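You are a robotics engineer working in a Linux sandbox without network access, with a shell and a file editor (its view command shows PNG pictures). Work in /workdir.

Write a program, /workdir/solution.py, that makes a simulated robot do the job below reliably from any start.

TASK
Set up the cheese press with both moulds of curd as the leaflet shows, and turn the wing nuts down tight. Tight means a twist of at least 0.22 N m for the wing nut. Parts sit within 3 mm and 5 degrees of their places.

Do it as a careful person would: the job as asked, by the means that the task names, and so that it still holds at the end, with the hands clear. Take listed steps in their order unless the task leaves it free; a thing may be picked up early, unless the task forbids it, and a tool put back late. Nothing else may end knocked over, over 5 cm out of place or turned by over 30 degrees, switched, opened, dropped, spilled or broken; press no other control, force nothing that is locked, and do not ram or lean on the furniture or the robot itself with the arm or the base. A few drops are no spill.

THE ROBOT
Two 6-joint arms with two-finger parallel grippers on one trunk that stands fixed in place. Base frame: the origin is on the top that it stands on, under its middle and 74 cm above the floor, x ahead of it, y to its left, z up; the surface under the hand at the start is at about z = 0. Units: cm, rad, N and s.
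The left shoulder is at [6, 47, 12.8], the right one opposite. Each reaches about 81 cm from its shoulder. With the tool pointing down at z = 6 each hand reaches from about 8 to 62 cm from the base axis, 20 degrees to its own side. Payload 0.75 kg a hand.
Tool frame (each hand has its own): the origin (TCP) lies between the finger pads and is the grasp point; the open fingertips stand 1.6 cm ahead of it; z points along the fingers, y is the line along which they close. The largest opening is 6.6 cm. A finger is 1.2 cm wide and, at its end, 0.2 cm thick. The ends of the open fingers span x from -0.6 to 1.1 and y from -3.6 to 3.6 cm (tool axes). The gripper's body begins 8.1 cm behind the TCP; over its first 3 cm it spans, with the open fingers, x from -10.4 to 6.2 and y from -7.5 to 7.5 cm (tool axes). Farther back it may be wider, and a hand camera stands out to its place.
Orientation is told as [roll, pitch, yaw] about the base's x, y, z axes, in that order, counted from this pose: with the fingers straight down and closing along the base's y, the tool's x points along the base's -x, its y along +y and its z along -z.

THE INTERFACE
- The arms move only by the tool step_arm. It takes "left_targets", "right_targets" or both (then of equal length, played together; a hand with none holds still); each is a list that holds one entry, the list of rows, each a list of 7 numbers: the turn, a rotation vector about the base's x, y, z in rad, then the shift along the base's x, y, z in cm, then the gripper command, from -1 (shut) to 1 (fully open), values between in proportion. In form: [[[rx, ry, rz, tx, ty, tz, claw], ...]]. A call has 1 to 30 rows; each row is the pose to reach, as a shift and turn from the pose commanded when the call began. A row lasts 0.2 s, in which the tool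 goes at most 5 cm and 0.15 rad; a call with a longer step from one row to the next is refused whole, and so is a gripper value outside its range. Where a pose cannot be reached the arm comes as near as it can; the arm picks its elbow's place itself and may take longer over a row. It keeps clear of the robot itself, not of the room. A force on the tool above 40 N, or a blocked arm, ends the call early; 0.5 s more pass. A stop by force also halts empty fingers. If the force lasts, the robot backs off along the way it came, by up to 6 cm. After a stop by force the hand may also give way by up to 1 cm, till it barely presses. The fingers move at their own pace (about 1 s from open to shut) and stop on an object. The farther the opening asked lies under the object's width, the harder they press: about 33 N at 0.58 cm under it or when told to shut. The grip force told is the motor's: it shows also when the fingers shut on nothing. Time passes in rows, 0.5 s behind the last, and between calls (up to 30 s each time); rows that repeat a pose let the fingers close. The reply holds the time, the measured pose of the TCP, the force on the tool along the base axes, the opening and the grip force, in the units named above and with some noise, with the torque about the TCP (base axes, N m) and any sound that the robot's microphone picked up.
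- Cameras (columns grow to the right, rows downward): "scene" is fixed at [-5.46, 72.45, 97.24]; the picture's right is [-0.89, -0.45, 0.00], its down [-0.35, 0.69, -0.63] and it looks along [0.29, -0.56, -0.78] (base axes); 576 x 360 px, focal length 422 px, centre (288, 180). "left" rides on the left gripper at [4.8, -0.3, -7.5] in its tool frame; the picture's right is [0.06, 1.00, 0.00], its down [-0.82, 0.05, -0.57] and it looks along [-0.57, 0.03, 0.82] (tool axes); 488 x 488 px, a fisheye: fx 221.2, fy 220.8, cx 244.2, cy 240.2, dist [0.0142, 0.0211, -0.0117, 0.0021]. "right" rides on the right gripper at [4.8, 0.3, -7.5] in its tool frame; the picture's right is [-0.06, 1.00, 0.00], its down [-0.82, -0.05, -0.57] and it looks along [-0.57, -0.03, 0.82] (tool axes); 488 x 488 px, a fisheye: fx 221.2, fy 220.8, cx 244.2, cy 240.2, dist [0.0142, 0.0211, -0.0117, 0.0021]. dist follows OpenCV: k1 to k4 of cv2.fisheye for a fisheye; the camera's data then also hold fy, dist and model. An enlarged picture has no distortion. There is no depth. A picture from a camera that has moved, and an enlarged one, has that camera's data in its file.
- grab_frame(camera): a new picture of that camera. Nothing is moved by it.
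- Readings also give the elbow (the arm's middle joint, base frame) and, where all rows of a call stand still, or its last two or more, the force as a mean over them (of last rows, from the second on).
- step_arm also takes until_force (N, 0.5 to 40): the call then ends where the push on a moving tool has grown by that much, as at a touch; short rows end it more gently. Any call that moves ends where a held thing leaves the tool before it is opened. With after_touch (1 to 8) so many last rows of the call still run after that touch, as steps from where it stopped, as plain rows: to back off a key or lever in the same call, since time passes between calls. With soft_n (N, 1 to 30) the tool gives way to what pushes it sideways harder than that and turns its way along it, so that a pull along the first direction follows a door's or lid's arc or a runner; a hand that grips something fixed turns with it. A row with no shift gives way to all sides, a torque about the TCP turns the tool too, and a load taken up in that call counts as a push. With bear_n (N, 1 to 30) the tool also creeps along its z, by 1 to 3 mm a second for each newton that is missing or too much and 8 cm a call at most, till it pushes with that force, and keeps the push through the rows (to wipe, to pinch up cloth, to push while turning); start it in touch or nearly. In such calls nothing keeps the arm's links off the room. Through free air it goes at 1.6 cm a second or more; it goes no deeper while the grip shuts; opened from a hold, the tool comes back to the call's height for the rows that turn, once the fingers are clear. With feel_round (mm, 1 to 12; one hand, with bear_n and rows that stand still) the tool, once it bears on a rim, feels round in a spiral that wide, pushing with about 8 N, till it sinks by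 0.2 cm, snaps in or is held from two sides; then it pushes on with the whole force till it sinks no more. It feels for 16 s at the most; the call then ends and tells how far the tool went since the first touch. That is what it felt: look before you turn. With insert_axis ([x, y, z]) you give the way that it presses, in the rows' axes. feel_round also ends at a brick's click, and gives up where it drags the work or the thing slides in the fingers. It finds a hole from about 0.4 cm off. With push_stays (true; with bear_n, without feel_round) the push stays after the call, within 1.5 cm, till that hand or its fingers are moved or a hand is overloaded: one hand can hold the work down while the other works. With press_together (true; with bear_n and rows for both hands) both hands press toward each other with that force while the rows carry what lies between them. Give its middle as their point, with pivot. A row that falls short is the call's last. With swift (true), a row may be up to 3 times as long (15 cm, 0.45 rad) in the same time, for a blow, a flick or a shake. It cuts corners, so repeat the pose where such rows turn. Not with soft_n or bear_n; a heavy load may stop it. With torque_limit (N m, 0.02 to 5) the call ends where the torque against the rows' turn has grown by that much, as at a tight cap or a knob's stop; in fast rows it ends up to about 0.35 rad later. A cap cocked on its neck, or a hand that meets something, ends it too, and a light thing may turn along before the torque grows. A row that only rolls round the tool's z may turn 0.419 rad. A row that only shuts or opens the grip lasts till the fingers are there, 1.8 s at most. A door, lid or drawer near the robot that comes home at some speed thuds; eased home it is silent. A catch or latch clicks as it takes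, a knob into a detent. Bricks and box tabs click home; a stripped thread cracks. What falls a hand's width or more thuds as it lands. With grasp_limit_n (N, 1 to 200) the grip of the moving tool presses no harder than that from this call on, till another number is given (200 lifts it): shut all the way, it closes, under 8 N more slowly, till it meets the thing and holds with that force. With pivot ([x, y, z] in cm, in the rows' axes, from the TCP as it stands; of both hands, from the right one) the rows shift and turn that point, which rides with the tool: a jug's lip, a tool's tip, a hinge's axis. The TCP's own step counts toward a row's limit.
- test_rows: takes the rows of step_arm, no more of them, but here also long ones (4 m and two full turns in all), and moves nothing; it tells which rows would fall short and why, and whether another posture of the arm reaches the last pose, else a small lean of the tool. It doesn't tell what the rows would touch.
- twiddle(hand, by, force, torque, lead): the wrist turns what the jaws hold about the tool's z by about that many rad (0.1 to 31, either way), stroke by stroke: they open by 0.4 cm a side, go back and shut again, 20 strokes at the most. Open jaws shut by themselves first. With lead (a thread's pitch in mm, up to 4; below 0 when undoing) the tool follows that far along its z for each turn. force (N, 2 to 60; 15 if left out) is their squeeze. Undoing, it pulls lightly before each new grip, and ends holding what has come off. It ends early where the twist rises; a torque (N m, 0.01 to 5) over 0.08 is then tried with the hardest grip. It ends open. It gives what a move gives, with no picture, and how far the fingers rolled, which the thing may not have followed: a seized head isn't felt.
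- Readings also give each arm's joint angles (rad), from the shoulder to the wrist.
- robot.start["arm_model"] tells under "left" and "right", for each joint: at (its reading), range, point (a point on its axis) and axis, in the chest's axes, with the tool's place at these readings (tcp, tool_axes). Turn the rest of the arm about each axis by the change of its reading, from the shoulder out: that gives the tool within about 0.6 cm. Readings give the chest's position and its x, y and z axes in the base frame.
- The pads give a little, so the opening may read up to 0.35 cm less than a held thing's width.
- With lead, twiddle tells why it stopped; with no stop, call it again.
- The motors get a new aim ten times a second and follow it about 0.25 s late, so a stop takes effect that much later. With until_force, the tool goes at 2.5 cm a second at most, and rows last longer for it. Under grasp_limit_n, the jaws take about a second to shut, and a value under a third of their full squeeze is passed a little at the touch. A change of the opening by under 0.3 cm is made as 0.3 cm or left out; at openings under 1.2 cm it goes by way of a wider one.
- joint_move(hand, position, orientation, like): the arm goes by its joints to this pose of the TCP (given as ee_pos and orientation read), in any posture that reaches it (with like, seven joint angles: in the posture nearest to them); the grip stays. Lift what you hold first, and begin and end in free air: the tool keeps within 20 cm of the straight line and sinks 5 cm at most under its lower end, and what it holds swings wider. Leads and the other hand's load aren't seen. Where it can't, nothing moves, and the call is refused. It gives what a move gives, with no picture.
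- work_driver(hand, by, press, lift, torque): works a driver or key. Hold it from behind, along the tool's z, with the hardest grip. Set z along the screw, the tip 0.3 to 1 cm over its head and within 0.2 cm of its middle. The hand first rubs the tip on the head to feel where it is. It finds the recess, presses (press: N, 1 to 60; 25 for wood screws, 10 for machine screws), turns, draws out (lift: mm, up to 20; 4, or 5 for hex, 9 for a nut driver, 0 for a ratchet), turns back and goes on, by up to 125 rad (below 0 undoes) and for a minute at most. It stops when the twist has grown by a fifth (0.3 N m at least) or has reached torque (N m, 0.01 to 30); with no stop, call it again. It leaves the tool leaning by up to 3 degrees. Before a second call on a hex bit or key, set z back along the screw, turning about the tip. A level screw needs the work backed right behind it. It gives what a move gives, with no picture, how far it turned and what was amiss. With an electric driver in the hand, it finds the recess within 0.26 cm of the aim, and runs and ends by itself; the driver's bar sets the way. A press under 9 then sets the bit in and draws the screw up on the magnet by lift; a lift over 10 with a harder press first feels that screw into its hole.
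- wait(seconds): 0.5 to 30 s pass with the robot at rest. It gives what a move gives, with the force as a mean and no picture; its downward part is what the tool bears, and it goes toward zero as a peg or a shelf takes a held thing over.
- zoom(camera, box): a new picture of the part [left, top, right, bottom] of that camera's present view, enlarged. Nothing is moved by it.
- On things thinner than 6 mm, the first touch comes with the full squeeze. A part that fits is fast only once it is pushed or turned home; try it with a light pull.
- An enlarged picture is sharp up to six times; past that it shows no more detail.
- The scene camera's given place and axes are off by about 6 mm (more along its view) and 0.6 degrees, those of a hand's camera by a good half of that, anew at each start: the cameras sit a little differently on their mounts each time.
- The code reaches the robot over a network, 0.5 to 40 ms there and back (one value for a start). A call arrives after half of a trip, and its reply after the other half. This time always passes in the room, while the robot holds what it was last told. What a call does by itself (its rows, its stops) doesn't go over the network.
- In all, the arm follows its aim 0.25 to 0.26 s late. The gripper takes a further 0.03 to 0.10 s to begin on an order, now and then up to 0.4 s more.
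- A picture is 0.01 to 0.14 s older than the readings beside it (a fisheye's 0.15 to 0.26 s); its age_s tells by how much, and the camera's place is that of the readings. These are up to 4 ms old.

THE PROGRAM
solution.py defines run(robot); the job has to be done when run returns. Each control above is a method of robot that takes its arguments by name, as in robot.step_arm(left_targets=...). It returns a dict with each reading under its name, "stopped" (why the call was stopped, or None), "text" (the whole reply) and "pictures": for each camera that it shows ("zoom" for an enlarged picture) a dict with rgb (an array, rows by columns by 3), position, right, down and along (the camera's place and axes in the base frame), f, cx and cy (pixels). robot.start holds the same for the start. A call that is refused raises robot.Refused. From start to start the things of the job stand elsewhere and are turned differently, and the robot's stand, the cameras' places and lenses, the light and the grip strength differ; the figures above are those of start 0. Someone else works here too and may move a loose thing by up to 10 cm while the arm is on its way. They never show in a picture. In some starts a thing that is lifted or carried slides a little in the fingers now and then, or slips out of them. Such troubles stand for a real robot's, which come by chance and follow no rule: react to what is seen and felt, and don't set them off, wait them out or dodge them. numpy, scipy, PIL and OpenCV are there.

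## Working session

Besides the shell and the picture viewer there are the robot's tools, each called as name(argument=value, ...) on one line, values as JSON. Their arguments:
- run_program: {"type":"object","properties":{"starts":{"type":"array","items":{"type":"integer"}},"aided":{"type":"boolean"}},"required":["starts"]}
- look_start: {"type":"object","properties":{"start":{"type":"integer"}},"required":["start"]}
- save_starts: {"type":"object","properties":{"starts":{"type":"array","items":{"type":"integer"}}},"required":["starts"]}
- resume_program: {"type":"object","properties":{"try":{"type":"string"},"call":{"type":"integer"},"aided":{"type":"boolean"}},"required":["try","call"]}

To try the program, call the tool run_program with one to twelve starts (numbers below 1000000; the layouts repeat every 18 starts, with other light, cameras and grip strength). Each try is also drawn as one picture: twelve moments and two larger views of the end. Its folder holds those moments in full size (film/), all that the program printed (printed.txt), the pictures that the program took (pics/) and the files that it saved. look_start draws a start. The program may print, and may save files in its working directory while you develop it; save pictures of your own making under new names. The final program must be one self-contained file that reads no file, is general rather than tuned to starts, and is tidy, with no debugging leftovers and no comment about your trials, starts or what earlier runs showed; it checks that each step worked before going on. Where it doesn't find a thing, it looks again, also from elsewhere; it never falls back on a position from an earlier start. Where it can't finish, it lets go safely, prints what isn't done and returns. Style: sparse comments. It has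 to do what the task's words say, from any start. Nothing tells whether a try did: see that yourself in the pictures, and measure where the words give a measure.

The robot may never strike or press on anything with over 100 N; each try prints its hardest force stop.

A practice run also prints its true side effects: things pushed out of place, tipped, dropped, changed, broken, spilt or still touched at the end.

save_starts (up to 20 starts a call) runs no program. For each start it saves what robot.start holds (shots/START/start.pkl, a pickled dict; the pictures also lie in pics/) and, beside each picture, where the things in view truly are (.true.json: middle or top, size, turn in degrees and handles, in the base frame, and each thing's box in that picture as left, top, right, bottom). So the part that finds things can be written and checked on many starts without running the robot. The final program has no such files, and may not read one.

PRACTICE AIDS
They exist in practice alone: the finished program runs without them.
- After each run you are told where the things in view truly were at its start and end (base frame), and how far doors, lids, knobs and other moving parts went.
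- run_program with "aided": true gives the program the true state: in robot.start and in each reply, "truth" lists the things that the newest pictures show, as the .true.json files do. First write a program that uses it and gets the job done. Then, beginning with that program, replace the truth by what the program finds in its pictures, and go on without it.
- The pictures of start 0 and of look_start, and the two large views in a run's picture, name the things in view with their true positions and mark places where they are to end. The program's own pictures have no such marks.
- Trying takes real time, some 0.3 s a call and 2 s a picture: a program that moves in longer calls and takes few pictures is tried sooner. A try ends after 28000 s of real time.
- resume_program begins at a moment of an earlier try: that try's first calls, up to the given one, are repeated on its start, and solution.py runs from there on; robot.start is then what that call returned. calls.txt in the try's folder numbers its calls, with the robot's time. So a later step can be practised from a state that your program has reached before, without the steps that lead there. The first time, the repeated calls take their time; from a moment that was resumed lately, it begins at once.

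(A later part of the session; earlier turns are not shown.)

```bash
cd /workdir; for r in 161 170 174 177; do echo == $r; awk '/plan wing nut/{p=1} p' runs/037_start$r/notes.txt | grep -v -E "settle|creep|sink|lead|sized" | cut -c1-170 | head -48; done
```

```text
== 161
[500] plan wing nut right 2.65 4.32 lean 0.00 0.00  [ 16.91 -32.21   2.34]
[507] confirm wing nut [ 17.05 -32.21   1.29] 77.42 0.72 0.82 true [17.3, -32.3, 1.3] y-102 t0
[512] take [-0.05 -0.09 -0.14]
[515] hold wing nut 4.30 0.83 77 [ 0.13 -0.19  0.02] [-0.    0.01  0.04]
[518] hold wing nut 4.30 0.83 77 [-0.15  0.99 -0.11] [0.   0.   0.02]
[519] seat press 0.88 112 [-0.04  0.02 -0.06]
[520]  close 0.84 32 [-0.01 -0.02  0.01]
[529] first 2.79 [-0.03 -0.17  0.76] [-0.3 -0.6  8.9] [-0.11  0.12  0.08]  [25.0, -5.8, 17.1] -10 0
[532] pull 0.02 [ 3.9  9.1 -9.7] 4.30 [25.0, -5.8, 17.1] -10 0
[537] grip [ 0.04  0.03 -0.29] [-0.03  0.01 -0.14]
[542] wings 0.82 [24.74 -5.87 16.05] -1.42 [25.0, -5.8, 17.1] -10 0
[544] grip [-0.    0.04 -0.29] [-0.   -0.16  0.37]
[549] wings 0.82 [24.74 -5.9  16.03] -0.54 [25.0, -5.8, 17.1] -10 0
[551] grip [ 0.06  0.11 -0.  ] [ 0.15 -0.05  0.03]
[556] wings 0.84 [24.71 -5.89 16.01] 0.19 [25.0, -5.8, 17.1] -10 0
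[558] grip [ 0.06 -0.02  0.15] [ 0.08 -0.21 -0.06]
[563] wings 0.87 [24.72 -5.9  16.03] 0.06 [25.0, -5.8, 17.1] -10 0
[565] grip [ 0.01  0.05 -0.04] [ 0.09 -0.04 -0.02]
[570] wings 0.83 [24.72 -5.92 16.03] -0.01 [25.0, -5.8, 17.1] -10 0
[572] grip [0.07 0.11 0.17] [ 0.25 -0.12  0.07]
[577] wings 0.83 [24.73 -5.87 15.99] 0.39 [25.0, -5.8, 17.1] -10 0
[580] grip [-0.08  0.05 -0.09] [ 0.04 -0.04 -0.08]
[585] wings 0.83 [24.72 -5.89 16.05] -0.18 [25.0, -5.8, 17.1] -10 0
[588] grip [ 0.05  0.   -0.09] [ 0.03 -0.06  0.02]
[593] wings 0.85 [24.71 -5.89 16.02] -0.18 [25.0, -5.8, 17.1] -10 0
[595] grip [0.   0.11 0.12] [ 0.31 -0.14 -0.02]
[600] wings 0.84 [24.74 -5.88 16.03] 0.01 [25.0, -5.8, 17.1] -10 0
[602] grip [-0.03  0.08  0.2 ] [0.21 0.   0.07]
[604] stroke 0.75 [24.71 -5.88 17.29] 4.12 0.11 [0.4 1.  3.4] [25.0, -5.8, 17.1] -145 0
[608] wings 0.77 [24.66 -5.77 16.02] -1.12 [25.0, -5.8, 17.1] -145 0
[610] grip [ 0.05  0.04 -0.16] [-0.09  0.16  0.13]
[615] wings 0.83 [24.77 -5.87 15.96] -0.05 [25.0, -5.8, 17.1] -145 0
[617] grip [0.07 0.06 0.14] [ 0.02 -0.33 -0.08]
[622] wings 0.83 [24.79 -5.86 15.97] -0.28 [25.0, -5.8, 17.1] -145 0
[624] grip [-0.03  0.04  0.07] [ 0.13 -0.17  0.42]
[629] wings 0.83 [24.76 -5.88 15.98] 0.19 [25.0, -5.8, 17.1] -145 0
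[632] grip [ 0.05  0.   -0.12] [-0.17  0.01 -0.12]
[637] wings 0.81 [24.79 -5.87 15.98] 0.21 [25.0, -5.8, 17.1] -145 0
[639] grip [0.   0.05 0.01] [ 0.19 -0.07 -0.06]
[644] wings 0.84 [24.78 -5.85 15.99] 0.43 [25.0, -5.8, 17.1] -145 0
[646] grip [-0.03  0.03  0.18] [ 0.42 -0.05 -0.08]
[648] stroke 1.75 [24.69 -5.86 17.42] 4.26 0.08 [-0.9 -0.5  3.1] [25.0, -5.8, 17.0] 34 0
[650] grip [-0.12 -0.   -0.13] [-0.25  0.16  0.  ]
[655] wings 0.81 [24.76 -5.86 15.92] -0.27 [25.0, -5.8, 17.0] 34 0
[657] grip [0.09 0.16 0.07] [ 0.23 -0.2   0.18]
[659] stroke 2.75 [24.75 -5.89 17.23] 4.14 0.08 [-1.1  0.3 -1.1] [25.0, -5.8, 17.0] -145 0
[663] wings 0.80 [24.67 -5.75 15.91] -0.84 [25.0, -5.8, 17.0] -145 0
[665] grip [ 0.15  0.   -0.17] [-0.05 -0.09  0.3 ]
== 170
[498] plan wing nut right 1.61 4.32 lean 0.00 0.00  [ 18.23 -36.5    2.42]
[504] confirm wing nut [ 18.14 -36.52   1.36] 106.35 0.67 0.76 true [18.3, -36.4, 1.3] y-74 t0
[509] take [-0.01 -0.16 -0.05]
[512] hold wing nut 4.28 0.73 78 [ 0.49 -0.38  0.46] [ 0.01 -0.07 -0.06]
[513] trouble the right hand was stopped on its way
[518] confirm wing nut [ 24.66 -26.87   1.13] 39.68 0.57 0.81 true [24.8, -26.9, 1.3] y40 t0
[518] plan wing nut right 1.03 4.32 lean 0.00 0.00  [ 24.65 -26.88   2.36]
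[522] confirm wing nut [ 24.7  -27.02   1.41] 39.73 0.72 0.87 true [24.8, -26.9, 1.3] y40 t0
[529] take [-0.03  0.03 -0.18]
[532] hold wing nut 4.28 0.80 78 [-0.07  0.33 -0.07] [-0.1  -0.06 -0.04]
[535] hold wing nut 4.28 0.83 77 [-0.2  -0.14 -0.17] [-0.    0.   -0.01]
[536] seat press 0.91 79 [ 0.04 -0.04 -0.06]
[537]  close 1.00 18 [-0.07 -0.   -0.01]
[543] first -1.42 [ 0.59 -0.19  0.36] [ 0.6  0.2 -0.8] [-0.01  0.   -0.06] stopped in row 10 (right hand): the held thing left the tool; the commanded pose is now the mea
[546] pull 0.07 [  3.3   3.2 -12.4] 1.51 [20.0, -10.8, 17.2] 136 0
[551] wings 0.81 [ 19.97 -10.91  16.17] -81.79 [20.0, -10.8, 17.2] 145 0
[554] grip [-0.02  0.03 -0.06] [-0.04  0.21  0.15]
[559] wings 0.76 [ 19.83 -10.94  16.21] 0.36 [20.0, -10.8, 17.2] 145 0
[561] grip [ 0.02 -0.15 -0.05] [ 0.03  0.01 -0.33]
[566] wings 0.78 [ 19.83 -10.94  16.19] 0.02 [20.0, -10.8, 17.2] 145 0
[568] grip [-0.03 -0.11  0.09] [-0.13 -0.07 -0.08]
[573] wings 0.78 [ 19.83 -10.96  16.18] -0.20 [20.0, -10.8, 17.2] 145 0
[575] grip [-0.01  0.04 -0.04] [0.26 0.11 0.11]
[580] wings 0.80 [ 19.84 -10.95  16.15] -0.05 [20.0, -10.8, 17.2] 145 0
[582] grip [-0.    0.16 -0.04] [ 0.24  0.05 -0.18]
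[587] wings 0.79 [ 19.84 -10.94  16.19] -0.23 [20.0, -10.8, 17.2] 145 0
[589] grip [-0.04  0.02  0.03] [ 0.38 -0.01  0.18]
[594] wings 0.76 [ 19.84 -10.94  16.17] -0.31 [20.0, -10.8, 17.2] 145 0
[596] grip [ 0.13 -0.04  0.02] [-0.02  0.13 -0.15]
[601] wings 0.78 [ 19.85 -10.94  16.19] -0.45 [20.0, -10.8, 17.2] 145 0
[603] grip [-0.09  0.01 -0.08] [-0.09 -0.05 -0.08]
[608] wings 0.75 [ 19.87 -10.9   16.01] 0.10 [20.0, -10.8, 17.2] 145 0
[610] grip [-0.09 -0.17  0.1 ] [ 0.35 -0.09 -0.11]
[615] wings 0.79 [ 19.83 -10.93  16.21] 0.12 [20.0, -10.8, 17.2] 145 0
[617] grip [ 0.16 -0.01  0.02] [ 0.14 -0.23 -0.23]
[622] wings 0.77 [ 19.82 -10.97  16.17] -0.27 [20.0, -10.8, 17.2] 146 0
[624] grip [-0.03  0.01  0.08] [ 0.25 -0.15 -0.03]
[629] wings 0.78 [ 19.86 -10.93  16.19] 0.42 [20.0, -10.8, 17.2] 145 0
[631] grip [ 0.08 -0.    0.33] [ 0.76 -0.27 -0.37]
[636] wings 0.78 [ 19.85 -10.98  16.2 ] -0.40 [20.0, -10.8, 17.2] 145 0
[638] grip [0.05 0.05 0.07] [-0.03 -0.07 -0.07]
[643] wings 0.81 [ 19.9  -10.94  16.04] -0.47 [20.0, -10.8, 17.2] 146 0
[645] grip [-0.05 -0.09 -0.09] [-0.13  0.14  0.29]
[650] wings 0.76 [ 19.86 -10.9   16.05] -0.51 [20.0, -10.8, 17.2] 146 0
[652] grip [-0.05 -0.05 -0.02] [0.14 0.01 0.21]
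[657] wings 0.78 [ 19.91 -10.89  16.02] -0.11 [20.0, -10.8, 17.2] 146 0
[659] grip [-0.08 -0.1   0.17] [ 0.2  -0.2  -0.29]
[664] wings 0.78 [ 19.91 -10.9   16.02] -0.24 [20.0, -10.8, 17.2] 146 0
== 174
[495] plan wing nut right 0.95 4.32 lean 0.00 0.00  [ 25.27 -37.05   2.52]
[501] confirm wing nut [ 25.02 -37.08   1.36] 124.74 0.60 0.73 true [24.7, -37.2, 1.3] y-56 t0
[506] take [-0.11 -0.15 -0.14]
[509] hold wing nut 4.29 0.72 80 [-0.05 -0.41  0.2 ] [ 0.07  0.   -0.11]
[513] hold wing nut 4.29 0.85 80 [-0.4  -0.03 -0.21] [ 0.    0.01 -0.02]
[514] seat press 0.92 101 [-0.03 -0.02  0.02]
[515]  close 0.88 26 [ 0.01 -0.05 -0.01]
[523] first 2.79 [ 0.04 -0.07  0.85] [-2.2 -2.1  6.9] [-0.07 -0.17  0.09]  [30.0, -10.8, 17.1] 175 0
[526] pull -0.01 [ 4.6  6.5 -7.1] 4.29 [30.0, -10.8, 17.1] 174 0
[530] grip [-0.1  -0.07  0.01] [0.34 0.03 0.11]
[535] wings 0.78 [ 30.43 -10.62  16.04] -3.63 [30.0, -10.8, 17.1] 174 0
[537] grip [0.09 0.01 0.02] [ 0.09 -0.05  0.05]
[542] wings 0.74 [ 30.43 -10.64  16.06] 0.03 [30.0, -10.8, 17.1] 174 0
[545] grip [-0.11 -0.01 -0.07] [0.19 0.04 0.03]
[550] wings 0.79 [ 30.41 -10.62  16.01] -0.11 [30.0, -10.8, 17.1] 174 0
[552] grip [ 0.02  0.02 -0.08] [ 0.05 -0.04  0.07]
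[557] wings 0.79 [ 30.43 -10.6   16.08] 0.18 [30.0, -10.8, 17.1] 174 0
[559] grip [0.01 0.13 0.11] [ 0.35  0.16 -0.13]
[564] wings 0.76 [ 30.45 -10.6   15.99] -0.13 [30.0, -10.8, 17.1] 174 0
[566] grip [ 0.09 -0.03 -0.07] [-0.07 -0.17  0.  ]
[571] wings 0.82 [ 30.43 -10.64  16.04] 0.02 [30.0, -10.8, 17.1] 173 0
[573] grip [-0.01  0.13  0.06] [ 0.21 -0.22  0.05]
[578] wings 0.79 [ 30.42 -10.65  16.06] 0.07 [30.0, -10.8, 17.1] 173 0
[580] grip [-0.07  0.02  0.02] [ 0.01  0.38 -0.13]
[585] wings 0.79 [ 30.41 -10.64  16.07] -0.07 [30.0, -10.8, 17.1] 173 0
[587] grip [0.14 0.03 0.01] [0.01 0.   0.13]
[592] wings 0.78 [ 30.4  -10.63  16.04] -0.04 [30.0, -10.8, 17.1] 173 0
[594] grip [-0.04 -0.01 -0.1 ] [ 0.28 -0.18 -0.41]
[599] wings 0.79 [ 30.4  -10.62  15.99] 1.87 [30.0, -10.8, 17.1] 171 0
[601] grip [-0.07  0.02 -0.14] [-0.26  0.15  0.02]
[606] wings 0.79 [ 30.4  -10.63  16.04] 0.39 [30.0, -10.8, 17.1] 171 0
[608] grip [0.02 0.04 0.11] [ 0.16  0.01 -0.2 ]
[613] wings 0.80 [ 30.4  -10.61  15.99] 0.12 [30.0, -10.8, 17.1] 171 0
[615] grip [ 0.09  0.05 -0.06] [ 0.22 -0.23  0.09]
[620] wings 0.78 [ 30.42 -10.62  16.03] 0.42 [30.0, -10.8, 17.1] 171 0
[622] grip [0.08 0.07 0.23] [ 0.39 -0.36 -0.27]
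[624] stroke 0.75 [ 30.47 -10.62  17.62] 4.29 0.07 [1.2 0.7 2.4] [30.0, -10.8, 17.1] 36 0
[626] grip [-0.12 -0.14 -0.05] [-0.23  0.2   0.  ]
[631] wings 0.79 [ 30.45 -10.65  16.02] -0.15 [30.0, -10.8, 17.1] 35 0
[633] grip [0.17 0.12 0.15] [ 0.27 -0.39  0.37]
[638] wings 0.79 [ 30.44 -10.63  16.  ] 0.23 [30.0, -10.8, 17.1] 35 0
[640] grip [-0.03  0.02  0.1 ] [ 0.44 -0.1  -0.27]
[645] wings 0.80 [ 30.45 -10.65  16.  ] 0.13 [30.0, -10.8, 17.1] 35 0
[647] grip [0.01 0.04 0.04] [-0.13  0.13 -0.09]
[652] wings 0.75 [ 30.46 -10.66  16.02] -0.08 [30.0, -10.8, 17.1] 35 0
[654] grip [0.02 0.05 0.01] [ 0.42 -0.22 -0.  ]
[659] wings 0.79 [ 30.46 -10.65  16.02] 0.04 [30.0, -10.8, 17.1] 35 0
[661] grip [ 0.04  0.03 -0.04] [-0.23  0.12 -0.27]
== 177
[468] plan wing nut right 2.33 4.32 lean 0.00 0.00  [ 25.33 -30.64   2.61]
[473] confirm wing nut [ 25.42 -30.46   1.6 ] 83.61 0.63 0.69 true [25.0, -30.6, 1.3] y-97 t0
[479] take [-0.01  0.04 -0.06]
[482] hold wing nut 4.28 0.64 80 [0.11 0.15 0.33] [-0.07 -0.02 -0.15]
[487] hold wing nut 4.28 0.77 79 [-0.21  1.47 -0.27] [0.06 0.   0.43]
[488] seat press 0.82 79 [-0.03  0.01 -0.04]
[489]  close 0.88 33 [ 0.01 -0.05  0.04]
[503] first 2.79 [ 0.11 -0.09  1.14] [-2.  -2.5 -1.9] [ 0.05 -0.05  0.01]  [30.1, -1.0, 17.6] 169 2
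[506] pull 1.58 [0.4 1.7 0. ] 4.28 [30.0, -1.3, 19.3] 169 3
[507] blocked 2.96
[508] hold wing nut 4.28 0.80 80 [-0.39 -1.28 -0.34] [ 0.03  0.01 -0.1 ]
[511] hold wing nut 4.28 0.79 80 [-0.51  0.47  0.1 ] [0.01 0.01 0.36]
[512] seat press 0.89 90 [-0.02  0.02  0.01]
[513]  close 0.97 29 [ 0.02 -0.06 -0.02]
[522] first 2.79 [-0.1  -0.24  0.5 ] [-2.7 -4.8  3.7] [ 0.05 -0.01  0.11]  [30.0, -0.8, 17.2] 169 0
[525] pull 0.01 [ 4.3  8.1 -6.5] 4.28 [30.0, -0.8, 17.2] 169 0
[529] grip [-0.06  0.03 -0.07] [-0.02  0.1   0.18]
[534] wings 0.75 [30.15 -0.88 16.1 ] -0.37 [30.0, -0.8, 17.2] 169 0
[536] grip [ 0.04  0.13 -0.11] [-0.02 -0.04  0.24]
[541] wings 0.78 [30.15 -0.89 16.12] -0.29 [30.0, -0.8, 17.2] 169 0
[543] grip [ 0.08 -0.12 -0.04] [-0.03 -0.24  0.11]
[548] wings 0.76 [30.14 -0.89 16.09] -0.12 [30.0, -0.8, 17.2] 169 0
[550] grip [0.03 0.03 0.11] [-0.15 -0.1   0.06]
[555] wings 0.74 [30.14 -0.87 16.06] 0.34 [30.0, -0.8, 17.2] 169 0
[557] grip [ 0.08 -0.02 -0.1 ] [-0.12  0.14 -0.12]
[562] wings 0.73 [30.13 -0.91 16.11] -0.27 [30.0, -0.8, 17.2] 169 0
[564] grip [0.09 0.21 0.05] [ 0.24 -0.04  0.15]
[566] stroke 0.74 [30.13 -0.77 17.42] 4.14 0.11 [ 2.7  5.7 -0.1] [30.0, -0.8, 17.1] 35 0
[570] wings 0.78 [30.13 -0.69 16.13] -0.48 [30.0, -0.8, 17.1] 35 0
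[572] grip [-0.05  0.08 -0.31] [-0.55  0.2   0.24]
[577] wings 0.74 [30.2  -0.87 16.  ] 0.51 [30.0, -0.8, 17.1] 35 0
[579] grip [ 0.03  0.04 -0.16] [-0.28 -0.02 -0.23]
[584] wings 0.76 [30.2  -0.86 15.97] 1.37 [30.0, -0.8, 17.1] 33 0
[587] grip [-0.02  0.1   0.01] [ 0.08 -0.1   0.15]
[589] stroke 1.74 [30.06 -0.66 17.52] 4.26 0.09 [ 0.6  3.3 -3.1] [30.0, -0.8, 17.0] -145 0
[591] grip [-0.01 -0.18  0.12] [-0.02  0.    0.  ]
[593] stroke 2.73 [30.02 -0.59 17.56] 4.31 0.08 [2.3 6.6 0.6] [30.0, -0.8, 17.0] 36 0
[595] grip [ 0.   -0.21  0.19] [ 0.05 -0.03  0.  ]
[597] stroke 3.73 [29.98 -0.58 17.63] 4.31 0.06 [3.2 9.1 0.2] [30.0, -0.8, 16.9] -143 0
[599] grip [ 0.04 -0.12  0.28] [ 0.46 -0.14  0.  ]
[601] stroke 4.72 [30.   -0.57 17.74] 4.31 0.09 [ 2.4  5.5 -0.4] [30.0, -0.8, 16.9] 38 0
[603] grip [ 0.12 -0.15  0.27] [ 0.37 -0.38  0.  ]
[605] stroke 5.72 [29.95 -0.53 17.7 ] 4.31 0.12 [ 1.3  5.8 -1.8] [30.0, -0.8, 16.8] -141 0
[607] grip [ 0.07 -0.16  0.27] [ 0.28 -0.35  0.  ]
[609] stroke 6.72 [29.96 -0.47 17.69] 4.26 0.07 [ 3.1  7.6 -0.7] [30.0, -0.8, 16.7] 41 0
[613] grip [-0.02  0.04 -0.2 ] [-0.14  0.38  0.03]
[617] stroke 7.71 [30.1  -0.74 17.12] 4.26 0.11 [-1.2 -3.3 -1.3] [30.0, -0.8, 16.7] -138 0
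[621] grip [ 0.14 -0.07  0.04] [-0.07 -0.11 -0.08]
```

```bash
cd /workdir && ls && wc -l src/*.py && cat src/h_job.py
```

```text
build.sh
dev
final.sh
mont.py
ortho.py
pics
plot.py
resume.sh
runs
shots
solution.py
src
start0
tmp
   139 src/a_base.py
   209 src/b_shapes.py
   139 src/c_vision.py
   298 src/d_arm.py
   268 src/e_find.py
   225 src/f_plan.py
   241 src/g_bench.py
   458 src/h_job.py
  1977 total


# ---------------------------------------------------------------- the job

TIGHT, ROLL_FRICTION, REGRIP_COST = 0.22, 0.07, 3.0
PROBES = [np.zeros(3)] * 3 + [0.17 * turn(UP * k * np.pi / 3)[:, 0] for k in (0, 2, 4, 1, 3, 5)]
# For a seated part: the least share of its outline that has to show, and the most that it may seem off in cm and degrees.
SEATED = {PAN: (0.7, 0.42, 1.1), MOULD: (0.42, 0.5, 6), FOLLOWER: (0.6, 0.7, 10), BAR: (0.55, 0.5, 4),
          SPRING: (0.45, 0.9, 10), COLLAR: (0.65, 0.6, 8)}


def nearest_turn(pose, period, like):
    """The pose turned about its axis, as far as its symmetry lets it, to be like another."""
    angle = yaw_of(inv(pose) @ like)
    return pose @ flat(0, 0, 0, angle - (wrap(angle, period) if period else 0))


class Job(Bench):
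    def __init__(self, robot):
        super().__init__(robot)
        self.shunned = []

    def place_of(self, seat):
        return (np.eye(4) if seat.base is None else self.rig.press if seat.base is PRESS else seat.base.pose) @ seat.place

    def choose(self, part, seat):
        """A way to take the part, and where to bring it: to its seat, or to a place where it is taken anew."""
        shape, target, shunned = part.shape, self.place_of(seat), self.shunned
        space = Space(self.things(part))
        plans = takings(self.arms, space, shape, part.pose, shunned)
        fallen = tilt_of(part.pose) > 0.5
        best, stop = cheapest([] if fallen else plans, space, shape, seat, target, shunned), seat
        places = list(space.free_places(shape)) if plans and best.cost > plans[0].cost + REGRIP_COST + 1 else []
        for first, second in itertools.product(self.arms, self.arms):
            own = [p for p in plans if p.arm is first]
            if not own or not within_reach(second, target):
                continue
            for rank, place in enumerate(handy(places, {first, second}, part.pose[:3, 3], target[:3, 3])[:40]):
                limit = best.cost - REGRIP_COST
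                if limit < own[0].cost + 0.3 * rank:
                    break
                onward = cheapest(takings([second], space, shape, place, shunned, (0, 15, -15)),
                                  space, shape, seat, target, shunned, limit - own[0].cost)
                if onward.arm is not None:
                    there = cheapest(own, space, shape, Seat(None, place), place, shunned, limit - onward.cost)
                    if there.arm is not None:
                        best, stop = there._replace(cost=there.cost + onward.cost + REGRIP_COST), Seat(None, place)
        return self.turn_round(part, plans, space, places) if fallen and best.cost > 22 + 10 * (shape is BAR) else (best, stop)

    def turn_round(self, part, plans, space, places):
        """A way to lay a fallen part down anew, turned so that it can be set upright from there."""
        shape, best, stop = part.shape, Plan(np.inf), None
        tilt = min(shape.rests[1:], key=lambda rest: abs(rest - tilt_of(part.pose)), default=0)
        for arm in {p.arm for p in plans}:
            own, spots = [p for p in plans if p.arm is arm], handy(places, [arm], part.pose[:3, 3])
            for place, swing in itertools.product(spots[:24:3], (0, 0.8, -0.8, 1.6, -1.6)):
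                x, y, _ = arm.chain.shoulder - place[:3, 3]
                seat = Seat(None, shifted(laid(shape, tilt, np.arctan2(x, -y) + swing), place[:3, 3]))
                there = cheapest(own, space, shape, seat, seat.place, self.shunned, best.cost)
                if there.arm and any(tilt_of(p.take) < rad(135) for p in takings([arm], space, shape, seat.place, [])):
                    best, stop = there, seat
        return best, stop

    def approach(self, part, seat):
        """Bring an open hand over the part and see it from close by."""
        shape = part.shape
        chosen, stop = self.choose(part, seat)
        if chosen.arm is None:
            part.found = False
            raise Trouble(f"no hand can bring the {shape.name} to its place")
        arm, width, known = chosen.arm, chosen.grip.width + chosen.grip.spare, chosen.take @ chosen.hold
        say("plan", shape.name, arm.side, chosen.cost, chosen.grip.width, "lean", 180 - np.degrees(tilt_of(chosen.hold)), 180 - np.degrees(tilt_of(chosen.take)), f"relay {stop.place[:2, 3]}" * (stop is not seat), chosen.take[:3, 3])  #D
        try:
            self.travel(arm, shifted(chosen.take, UP * (depth_round(shape, known, chosen.take, width) + LOOK - 1)))
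        except Trouble:
            self.shunned.append((arm, chosen.take))
            raise
        if abs(arm.width - width) > 0.25:
            arm.grip(width)
        self.recheck(arm.look(), part)
        seen = min((nearest_turn(pose, shape.period, known) for pose in readings(shape, part.pose)),
                   key=lambda pose: norm(gap(pose, known)[:3]))
        if not part.found or norm(gap(seen, known) * (4, 4, 4, 1, 1, 1)) > 1.8:
            raise Trouble(f"the {shape.name} is not where it was")
        take = off_table(seen @ inv(chosen.hold), width, skimmed(shape, seen))
        return chosen._replace(take=take, hold=inv(take) @ seen), stop

    def lift_clear(self, arm):
        space, load = Space(self.things()), arm.load and (arm.load.shape, arm.hold)
        for _ in range(6):
            arm.rise(2.2)
            if arm.stopped or space.room(arm.pose, arm.width, load).min() > 0.9:
                return

    def take(self, part, chosen):
        arm, grip = chosen.arm, chosen.grip
        depth = depth_round(part.shape, part.pose, chosen.take, arm.width)
        arm.move(shifted(chosen.take, UP * (depth + 1.5)), speed=1.5)
        for z in np.linspace(depth + 0.6, 1.2, int(depth / 1.2) + 1):
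            arm.move(shifted(chosen.take, UP * z), speed=0.6)
        arm.poise(chosen.take, 0.45)
        arm.settle(chosen.take, 0.08, tries=3)
        for _ in range(3):
            if arm.height_over(chosen.take) > 0.08:
                arm.sink(arm.height_over(chosen.take))
        miss = gap(arm.pose, chosen.take)[3:]
        say("take", miss)  #D
        if norm(miss[:2]) > 0.45 or miss[2] > 0.4:
            self.shunned.append((arm, chosen.take))
            arm.relax()
            arm.rise(depth + 2)
            raise Trouble(f"the fingers did not get round the {part.shape.name}")
        hold = inv(arm.pose) @ chosen.take @ chosen.hold
        hold[1, 3] = chosen.hold[1, 3]
        arm.grip(0, grip.force)
        arm.load, arm.grasp, arm.hold, part.pose = part, grip, hold, None
        self.lift_clear(arm)
        self.feel_load(arm)

    def feel_load(self, arm):
        """See how the part lies in the fingers now."""
        shape = arm.load.shape
        if not arm.holds():
            raise Trouble(f"the {shape.name} slipped out of the fingers")
        guess = arm.pose @ arm.hold
        picture = arm.look_at(shape, guess)
        axes = np.kron(np.eye(2), picture.tool[:3, :3])
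        spin = 0.01 if not shape.period else 8 if shape is NUT and arm.grasp is not BY_WINGS else 2
        slant = 12 if shape is NUT and tilt_of(arm.hold) < 2.6 else 1
        pivot = jacobian(lambda d: gap(nudged(picture.tool, axes @ d) @ arm.hold, guess), 6)[1]
        spread = pivot @ spread_of((slant, max(3, slant / 2), max(spin, slant)), (0.25, 0.08, 0.25)) @ pivot.T
        pose, _, share, n = fit(picture, shape, guess, spread, WIDE)
        worth = merit(picture, shape, pose, share, ())
        if worth < 0.7:
            start = home_in(picture, shape, guess, 6 * spread, np.array((6, 4, 3, 2)) * picture.focal[0] / 221)
            other, _, share, n = fit(picture, shape, start, 3 * spread, WIDE)
            pose, worth = max((pose, worth), (other, merit(picture, shape, other, share, ())), key=lambda f: f[1])
        say("hold", shape.name, arm.width, worth, n, np.degrees(gap(inv(picture.tool) @ pose, arm.hold)[:3]), gap(inv(picture.tool) @ pose, arm.hold)[3:])  #D
        snap("hold", picture, (shape, pose))  #D
        if worth < 0.45 or abs(arm.width - arm.grasp.width) > 0.5:
            raise Trouble(f"the {shape.name} does not lie well in the fingers")
        arm.hold = inv(picture.tool) @ pose

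    def sight_seat(self, arm, seat, closely=None):
        """The seat's pose as this hand's camera sees it from here."""
        if seat.base is None:
            return seat.place
        shape, pose = (PRESS, self.rig.press) if seat.base is PRESS else (seat.base.shape, seat.base.pose)
        others, picture = self.others(seat.base), arm.look()
        spread = camera_spread(picture, pose, 0.5, 0.25) + (0 if shape is PRESS else spread_of(0.5, 0.1))
        pose, cov, share, n = fit(picture, shape, pose, spread, WIDE[3:], others)
        say("seat", shape.name, share, n, (pose @ seat.place - self.place_of(seat))[:3, 3])  #D
        snap("seat", picture, (shape, pose, others))  #D
        if share < 0.45:
            raise Trouble(f"the {shape.name} was not seen clearly")
        if closely:
            picture = arm.look(apply(pose @ seat.place, UP * seat.entry), closely)
            closer, _, share, n = fit(picture, shape, pose, 2 * cov + spread_of(0.1, 0.04), WIDE[3:], others)
            say(" close", share, n, (closer @ seat.place - pose @ seat.place)[:3, 3])  #D
            snap("close", picture, (shape, closer, others))  #D
            pose = closer if share > 0.5 else pose
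        return pose @ seat.place

    def vantage(self, arm, hover):
        """A pose near hover from which a large load hides little of the press."""
        lens, space, shape = self.rig.lenses[arm.side], Space(self.things()), arm.load.shape

        def seen(T):
            q, over_rods = arm.solve(T), arm.solve(shifted(T, UP * max(0, ROD_TIP + 4 - T[2, 3])), margin=0.02)
            if q is None or over_rods is None or space.room(T, arm.width, (shape, arm.hold)).min() < 1.5:
                return -1
            lens.pose = arm.camera(q)
            return len(lens.outline(PRESS, self.rig.press, [(T @ arm.hold, shape.solids), *self.others(PRESS)]))

        aside = [shifted(hover, self.rig.press[:3, 1] * y + UP * z) for z in (0, 3) for y in (5, -5)]
        return max([hover] + aside, key=seen)

    def line_up(self, arm, goal, seat):
        """Hold the part just over the mouth of its seat."""
        shape, entry = arm.load.shape, shifted(goal, UP * seat.entry)
        arm.move(arm.over(entry, 1.8), speed=1.5)
        arm.poise(entry, 0.75)
        if seat.base is not None:
            arm.settle(entry, 0.045, arm.hold[:3, 3], 0.05 / shape.radius if shape.radius > 4 else 0.03)
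        arm.strain = np.zeros(6)

    def bear_down(self, arm, goal, seat, near):
        """Go down in short steps till the part rests. Below the neck it is left to be guided."""
        behind = 0.0
        while (height := arm.height_over(goal)) > (-0.3 if seat.entry < 1 else 0.1) and not arm.stopped:
            at_mouth = height > seat.entry - 0.5
            if behind > (0.22 if height < near or at_mouth and arm.force[2] > 8 else 0.8):
                break
            drop = 0.3 if at_mouth else np.clip(height / 2, 0.25, 0.55)
            steered = 0 < seat.neck < height
            arm.move(shifted(goal, UP * (height - drop)) if steered else shifted(arm.pose, -UP * drop), speed=0.3)
            behind = max(0.0, behind + drop + arm.height_over(goal) - height)
            say("  down", behind, apply(arm.pose, arm.hold[:3, 3]) - apply(goal, arm.hold[:3, 3]), arm.height_over(goal), arm.force, arm.stopped or "")  #D

    def lower(self, arm, goal, seat):
        """Bring the part down till it rests; True if that is in its seat."""
        self.line_up(arm, goal, seat)
        arm.sink(arm.height_over(goal) - max(0, seat.entry - 0.25))
        say("entry", seat.entry, np.degrees(gap(arm.pose, goal)[:3]), apply(arm.pose, arm.hold[:3, 3]) - apply(goal, arm.hold[:3, 3]), arm.force)  #D
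        near = min(0.6, seat.entry / 2) or 0.6
        self.bear_down(arm, goal, seat, near)
        return arm.height_over(goal) < near or seat.base is None

    def slide_in(self, arm, goal, seat):
        """Set the pan with one corner into its recess, and draw that to the recess's corner so that the rest drops in."""
        along, across = ((goal @ arm.hold)[:3, :2] * (1, np.sign(inv(arm.hold)[1, 3]))).T
        self.lower(arm, shifted(goal, -0.35 * (along + across)), seat)
        say("before", arm.side, arm.height_over(goal), arm.force, pan_truth(arm))  #D
        for way in (1.7 * across, 1.1 * along):
            arm.move(shifted(arm.pose, way - 0.2 * UP), speed=0.25)
            say("after", arm.height_over(goal), apply(arm.pose, arm.hold[:3, 3]) - apply(goal, arm.hold[:3, 3]), arm.force, arm.stopped or "", pan_truth(arm))  #D
        self.bear_down(arm, goal, seat, 1)
        say("pressed", arm.height_over(goal), arm.force, pan_truth(arm))  #D
        return arm.height_over(goal) < 0.35

    def start_thread(self, arm, goal, seat):
        """Set the nut on the rod and turn it; True if a pull then shows that the thread holds it."""
        foot = arm.hold[:3, 3]  #D
        self.line_up(arm, goal, seat)
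        for _ in range(7):
            arm.sink(0.35)
            say("  sink", apply(arm.pose, foot) - apply(goal, foot), arm.force, arm.strain * 1e3, nuts(self))  #D
            if arm.strain[1] > 0.011 or arm.height_over(goal) < 0:
                break
        arm.roll(2.8 - arm.wound, torque_limit=0.15)
        say("first", arm.q[5], apply(arm.pose, foot) - apply(goal, foot), arm.force, arm.torque, arm.stopped or "", nuts(self))  #D
        arm.relax()
        height = arm.height_over(goal)
        arm.sink(-0.5)
        arm.sink(-0.4)
        say("pull", arm.height_over(goal) - height, arm.force, arm.width, nuts(self))  #D
        return arm.holds() and arm.height_over(goal) < height + 0.3

    def give(self, arm, seat):
        """Carry the part to its seat and put it in, still holding it; gives the seat's pose as it was seen."""
        shape = arm.load.shape
        for probe in PROBES:
            planned = arm.hold
            T = giving(arm, Space(self.things()), shape, arm.grasp, planned, seat, self.place_of(seat), self.shunned)[1]
            if T is None:
                break
            hover = arm.over(T, seat.entry + LOOK)
            large = shape.radius > 4
            self.travel(arm, self.vantage(arm, hover) if large and seat.base is PRESS else hover)
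            self.feel_load(arm)
            if norm(gap(arm.hold, planned) * (8, 8, 8, 1, 1, 1)) > 0.6:
                continue
            hold = as_set(shape, arm.hold, seat)
            place = self.sight_seat(arm, seat, None if large else 2 * shape.radius + 3)
            goal = shifted(nearest_turn(place, None if screwed(shape, seat) else shape.period, T @ hold) @ inv(hold), probe)
            if large:
                arm.move(arm.over(goal, seat.entry + LOOK), speed=2)
            put = {NUT: self.start_thread, PAN: self.slide_in}.get(shape, self.lower) if seat.base is PRESS else self.lower
            done = put(arm, goal, seat)
            arm.relax()
            if done and arm.holds():
                return place
            say("blocked", arm.height_over(goal))  #D
            arm.rise(seat.entry + 2.5 - arm.height_over(goal))
            self.feel_load(arm)
        raise Trouble(f"the {shape.name} did not go into its place")

    def let_go(self, arm, seat):
        part, width = arm.load, arm.grasp.width + RELEASE
        part.pose, arm.load = arm.pose @ arm.hold, None
        arm.grip(width)
        if abs(arm.pose[2, 1]) > 0.3:
            arm.move(arm.pose @ frame(-3.5 * UP), speed=1)
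        arm.rise(max(seat.entry + 1, depth_round(part.shape, part.pose, arm.pose, width) + 2))
        if seat.base is None:
            part.found = tilt_of(part.pose) < 0.15
            part.pose = flat(*part.pose[:2, 3], 0, yaw_of(part.pose))

    def tighten(self, arm):
        """Creep on with the hardest grip till that is about to slip; gives the greatest twist that was reached."""
        arm.grip(0, 200)
        width, twists = arm.width, [0.0]
        for _ in range(18):
            arm.roll(0.03)
            twists.append(arm.torque[2])
            steady = np.convolve(twists, (0.5, 0.5), "valid")
            say("  creep", "%.3f %.3f" % (arm.q[5], (arm.aimed - arm.q)[5]), arm.width, arm.torque[2], nuts(self))  #D
            if steady[-1] > 0.36 or steady[-1] < steady.max() - 0.04 > 0.2 or arm.width < width - 0.07:
                break
        arm.aim([ROLL_JOINT * (arm.q - arm.aimed)] * 2)
        return steady.max() - ROLL_FRICTION

    def find_wings(self, arm, place):
        """Lift the hand off the nut on a rod and turn it to the wings anew; gives the place of that rod."""
        arm.grip(arm.width + 0.5)
        arm.rise(place[2, 3] + 5.5 - arm.pose[2, 3])
        arm.grip(6.6)
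        picture = arm.look_at(NUT, place)
        pose, worth = max((spot(picture, NUT, shifted(place, UP * z), 0.6) for z in (0.1, 0.5, 0.9)), key=lambda found: found[1])
        say("wings", worth, pose[:3, 3], np.degrees(wrap(yaw_of(arm.pose) + np.pi / 2 - yaw_of(pose), np.pi)), nuts(self))  #D
        snap("wings", picture, (NUT, pose))  #D
        if worth < 0.5:
            raise Trouble("the wing nut is not on its rod")
        arm.roll(wrap(arm.wound + yaw_of(arm.pose) + np.pi / 2 - yaw_of(pose), np.pi) - arm.wound)
        return flat(*pose[:2, 3], place[2, 3])

    def grip_wings(self, arm, place):
        """Shut the hand on the nut on a rod, deep enough for all of the nut's way down."""
        hold = hold_of(NUT, BY_WINGS, 0)
        goal = flat(*(place[:3, 3] - 0.3 * UP), yaw_of(arm.pose @ hold)) @ inv(hold)
        for _ in range(3):
            if norm(gap(goal, arm.pose)[3:] * (1, 1, 0.6)) > 0.25:
                arm.move(goal, speed=0.6)
        say("grip", gap(arm.pose, goal)[3:], np.degrees(gap(arm.pose, goal)[:3]))  #D
        arm.grip(0, 20)

    def run_down(self, arm, place):
        """Turn the nut on, half a turn at a time, till it is tight."""
        def on_wings():
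            return abs(arm.width - BY_WINGS.width) < 0.15

        turned, free = 0.0, True
        for _ in range(26):
            if free and on_wings():
                arm.grip(6.6)
                if arm.wound > 0.4:
                    arm.roll(-np.pi)
            else:
                place = self.find_wings(arm, place)
            self.grip_wings(arm, place)
            if on_wings():
                start = arm.wound
                free = arm.roll(2 - start, 0.14 if turned < 6.5 * np.pi else 0.055, torque_limit=0.12)
                turned += arm.wound - start
                say("stroke", turned / np.pi, arm.pose[:3, 3], arm.width, arm.torque[2], arm.force, nuts(self))  #D
                if not free and on_wings() and self.tighten(arm) > TIGHT:
                    return
        raise Trouble("the wing nut did not get tight")

    def sits_right(self, part, seat):
        """Compare the part with its seat in fresh pictures; a shallow seat is looked at from two sides."""
        shape, place = part.shape, self.place_of(seat)
        if shape is NUT or norm(part.pose[:2, 3] - place[:2, 3]) > 2.5:
            return part.seated
        arm, shallow, misses = (self.active or self.arms)[0], seat.entry < 1, []
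        (least, length, angle), (model, aside) = SEATED[shape], (RIM, 1.5) if shape is PAN else (shape, 11)
        for yaw in [None] * (part.found and not shallow) + [-2.2 * arm.sign, 0, -1.1 * arm.sign]:
            if yaw is not None and not self.view(arm, place[:3, 3] - aside * turn(UP * yaw)[:, 0], place[2, 3] + 13, yaw):
                continue
            with contextlib.suppress(Trouble):
                seen = nearest_turn(self.sight_seat(arm, seat) if shallow else place, shape.period, part.pose)
                picture, others = arm.look_at(shape, seen), self.others(part)
                spread = spread_of((3, 3, 2 if shape.period else 0.01), 0.3)
                pose, _, share, n = fit(picture, model, seen, spread, WIDE[3:], others)
                say("placed", shape.name, share, n, np.degrees(gap(pose, seen)[:3]), gap(pose, seen)[3:], truly(self, part, seen))  #D
                snap("placed", picture, (model, pose, others))  #D
                misses += [gap(pose, seen)] * bool(share > least and n > 20)
            miss = np.mean(misses if shallow else misses[-1:], 0) if len(misses) > shallow else np.full(6, np.inf)
            if norm(miss[3:]) < length and norm(miss[:2]) < rad(angle):
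                part.pose = shifted(nearest_turn(place, shape.period, part.pose), miss[3:] * (0.7, 0.7, 0))
                part.found = part.seated = True
                return True
        part.found = False
        return False

    def put_aside(self, arm):
        part, space = arm.load, Space(self.things())
        places = handy(space.free_places(part.shape), [arm], *[arm.pose[:3, 3]] * 4)[:30]
        for hold, place in itertools.product((arm.hold, hold_of(part.shape, arm.grasp, 0)), places):
            seat = Seat(None, place)
            T = giving(arm, space, part.shape, arm.grasp, hold, seat, place, self.shunned)[1]
            if T is not None:
                self.travel(arm, arm.over(T, LOOK))
                self.lower(arm, T, seat)
                arm.relax()
                self.let_go(arm, seat)
                part.found = False
                return

    def recover(self):
        """Put down what a hand holds, or note where it was lost."""
        for arm in [arm for arm in self.arms if arm.load]:
            for _ in range(3):
                for step in (self.lift_clear, self.put_aside):
                    with contextlib.suppress(Trouble):
                        if arm.load and arm.holds():
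                            step(arm)
            if arm.load and arm.holds():
                raise Trouble(f"there is no place to put the {arm.load.shape.name} down")
            if arm.load:
                arm.load.pose, arm.load.found, arm.load = flat(*apply(arm.pose, arm.hold[:3, 3])[:2]), False, None

    def bring(self, part, seat):
        chosen, stop = self.approach(part, seat)
        self.take(part, chosen)
        place = self.give(chosen.arm, stop)
        try:
            if screwed(part.shape, stop):
                part.found = False
                self.run_down(chosen.arm, place)
                part.found = part.seated = True
        finally:
            self.let_go(chosen.arm, stop)

    def install(self, part, seat):
        for _ in range(14):
            if self.sits_right(part, seat):
                keep(self)  #D
                return
            self.seek([part])
            try:
                self.bring(part, seat)
            except Trouble as trouble:
                say("trouble", trouble)  #D
                self.recover()
                keep(self)  #D
        raise Trouble(f"the {part.shape.name} could not be put in its place")

    def install_all(self, shape, seats):
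        """Share the parts of one kind out among their seats so that they are easiest to bring there."""
        parts = [part for part in self.parts if part.shape is shape]
        self.seek(parts)
        costs = np.array([[min(99, self.choose(part, seat)[0].cost) for seat in seats] for part in parts])
        if np.trace(costs) > np.trace(costs[::-1]):
            parts, costs = parts[::-1], costs[::-1]
        for i in np.argsort(np.diag(costs)):
            self.install(parts[i], seats[i])
        return parts

    def work(self):
        for arm in self.arms:
            arm.wake()
            self.park(arm)
        for arm in self.arms[::-1]:
            self.calibrate(arm)
        self.find_leaflet()
        self.seek(self.parts)
        keep(self)  #D
        pan, = self.install_all(PAN, [Seat(PRESS, flat(0, 0, 1.8), BASE_TOP - 1.8)])
        moulds = self.install_all(MOULD, [Seat(pan, flat(*at, 0.4), 0.4) for at in RINGS])
        self.install_all(FOLLOWER, [Seat(mould, flat(0, 0, 3), 2.2) for mould in moulds])
        for shape, places, z in ((BAR, [AXIS], 9.2), (SPRING, RODS, 11.2), (COLLAR, RODS, 14.3), (NUT, RODS, 15.3)):
            self.install_all(shape, [Seat(PRESS, flat(*at, z), ROD_TIP - z, SHOULDER - z) for at in places])

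    def wind_up(self):
        """Let go, take the hands clear and tell what is left to do."""
        with contextlib.suppress(Trouble):
            self.recover()
        for arm in list(self.active):
            with contextlib.suppress(Trouble):
                if arm.load:
                    arm.move(shifted(arm.pose, -UP * lowest(arm.pose @ arm.hold, arm.load.shape.solids)), speed=0.4, until_force=8)
                    self.let_go(arm, Seat(None, None))
            with contextlib.suppress(Trouble):
                self.park(arm)
        undone = collections.Counter(part.shape.name for part in self.parts if not part.seated)
        print("Not in place: " + ", ".join(f"{n} x {name}" for name, n in undone.items()) if undone
              else "The press is set up and both wing nuts are tight.")
```

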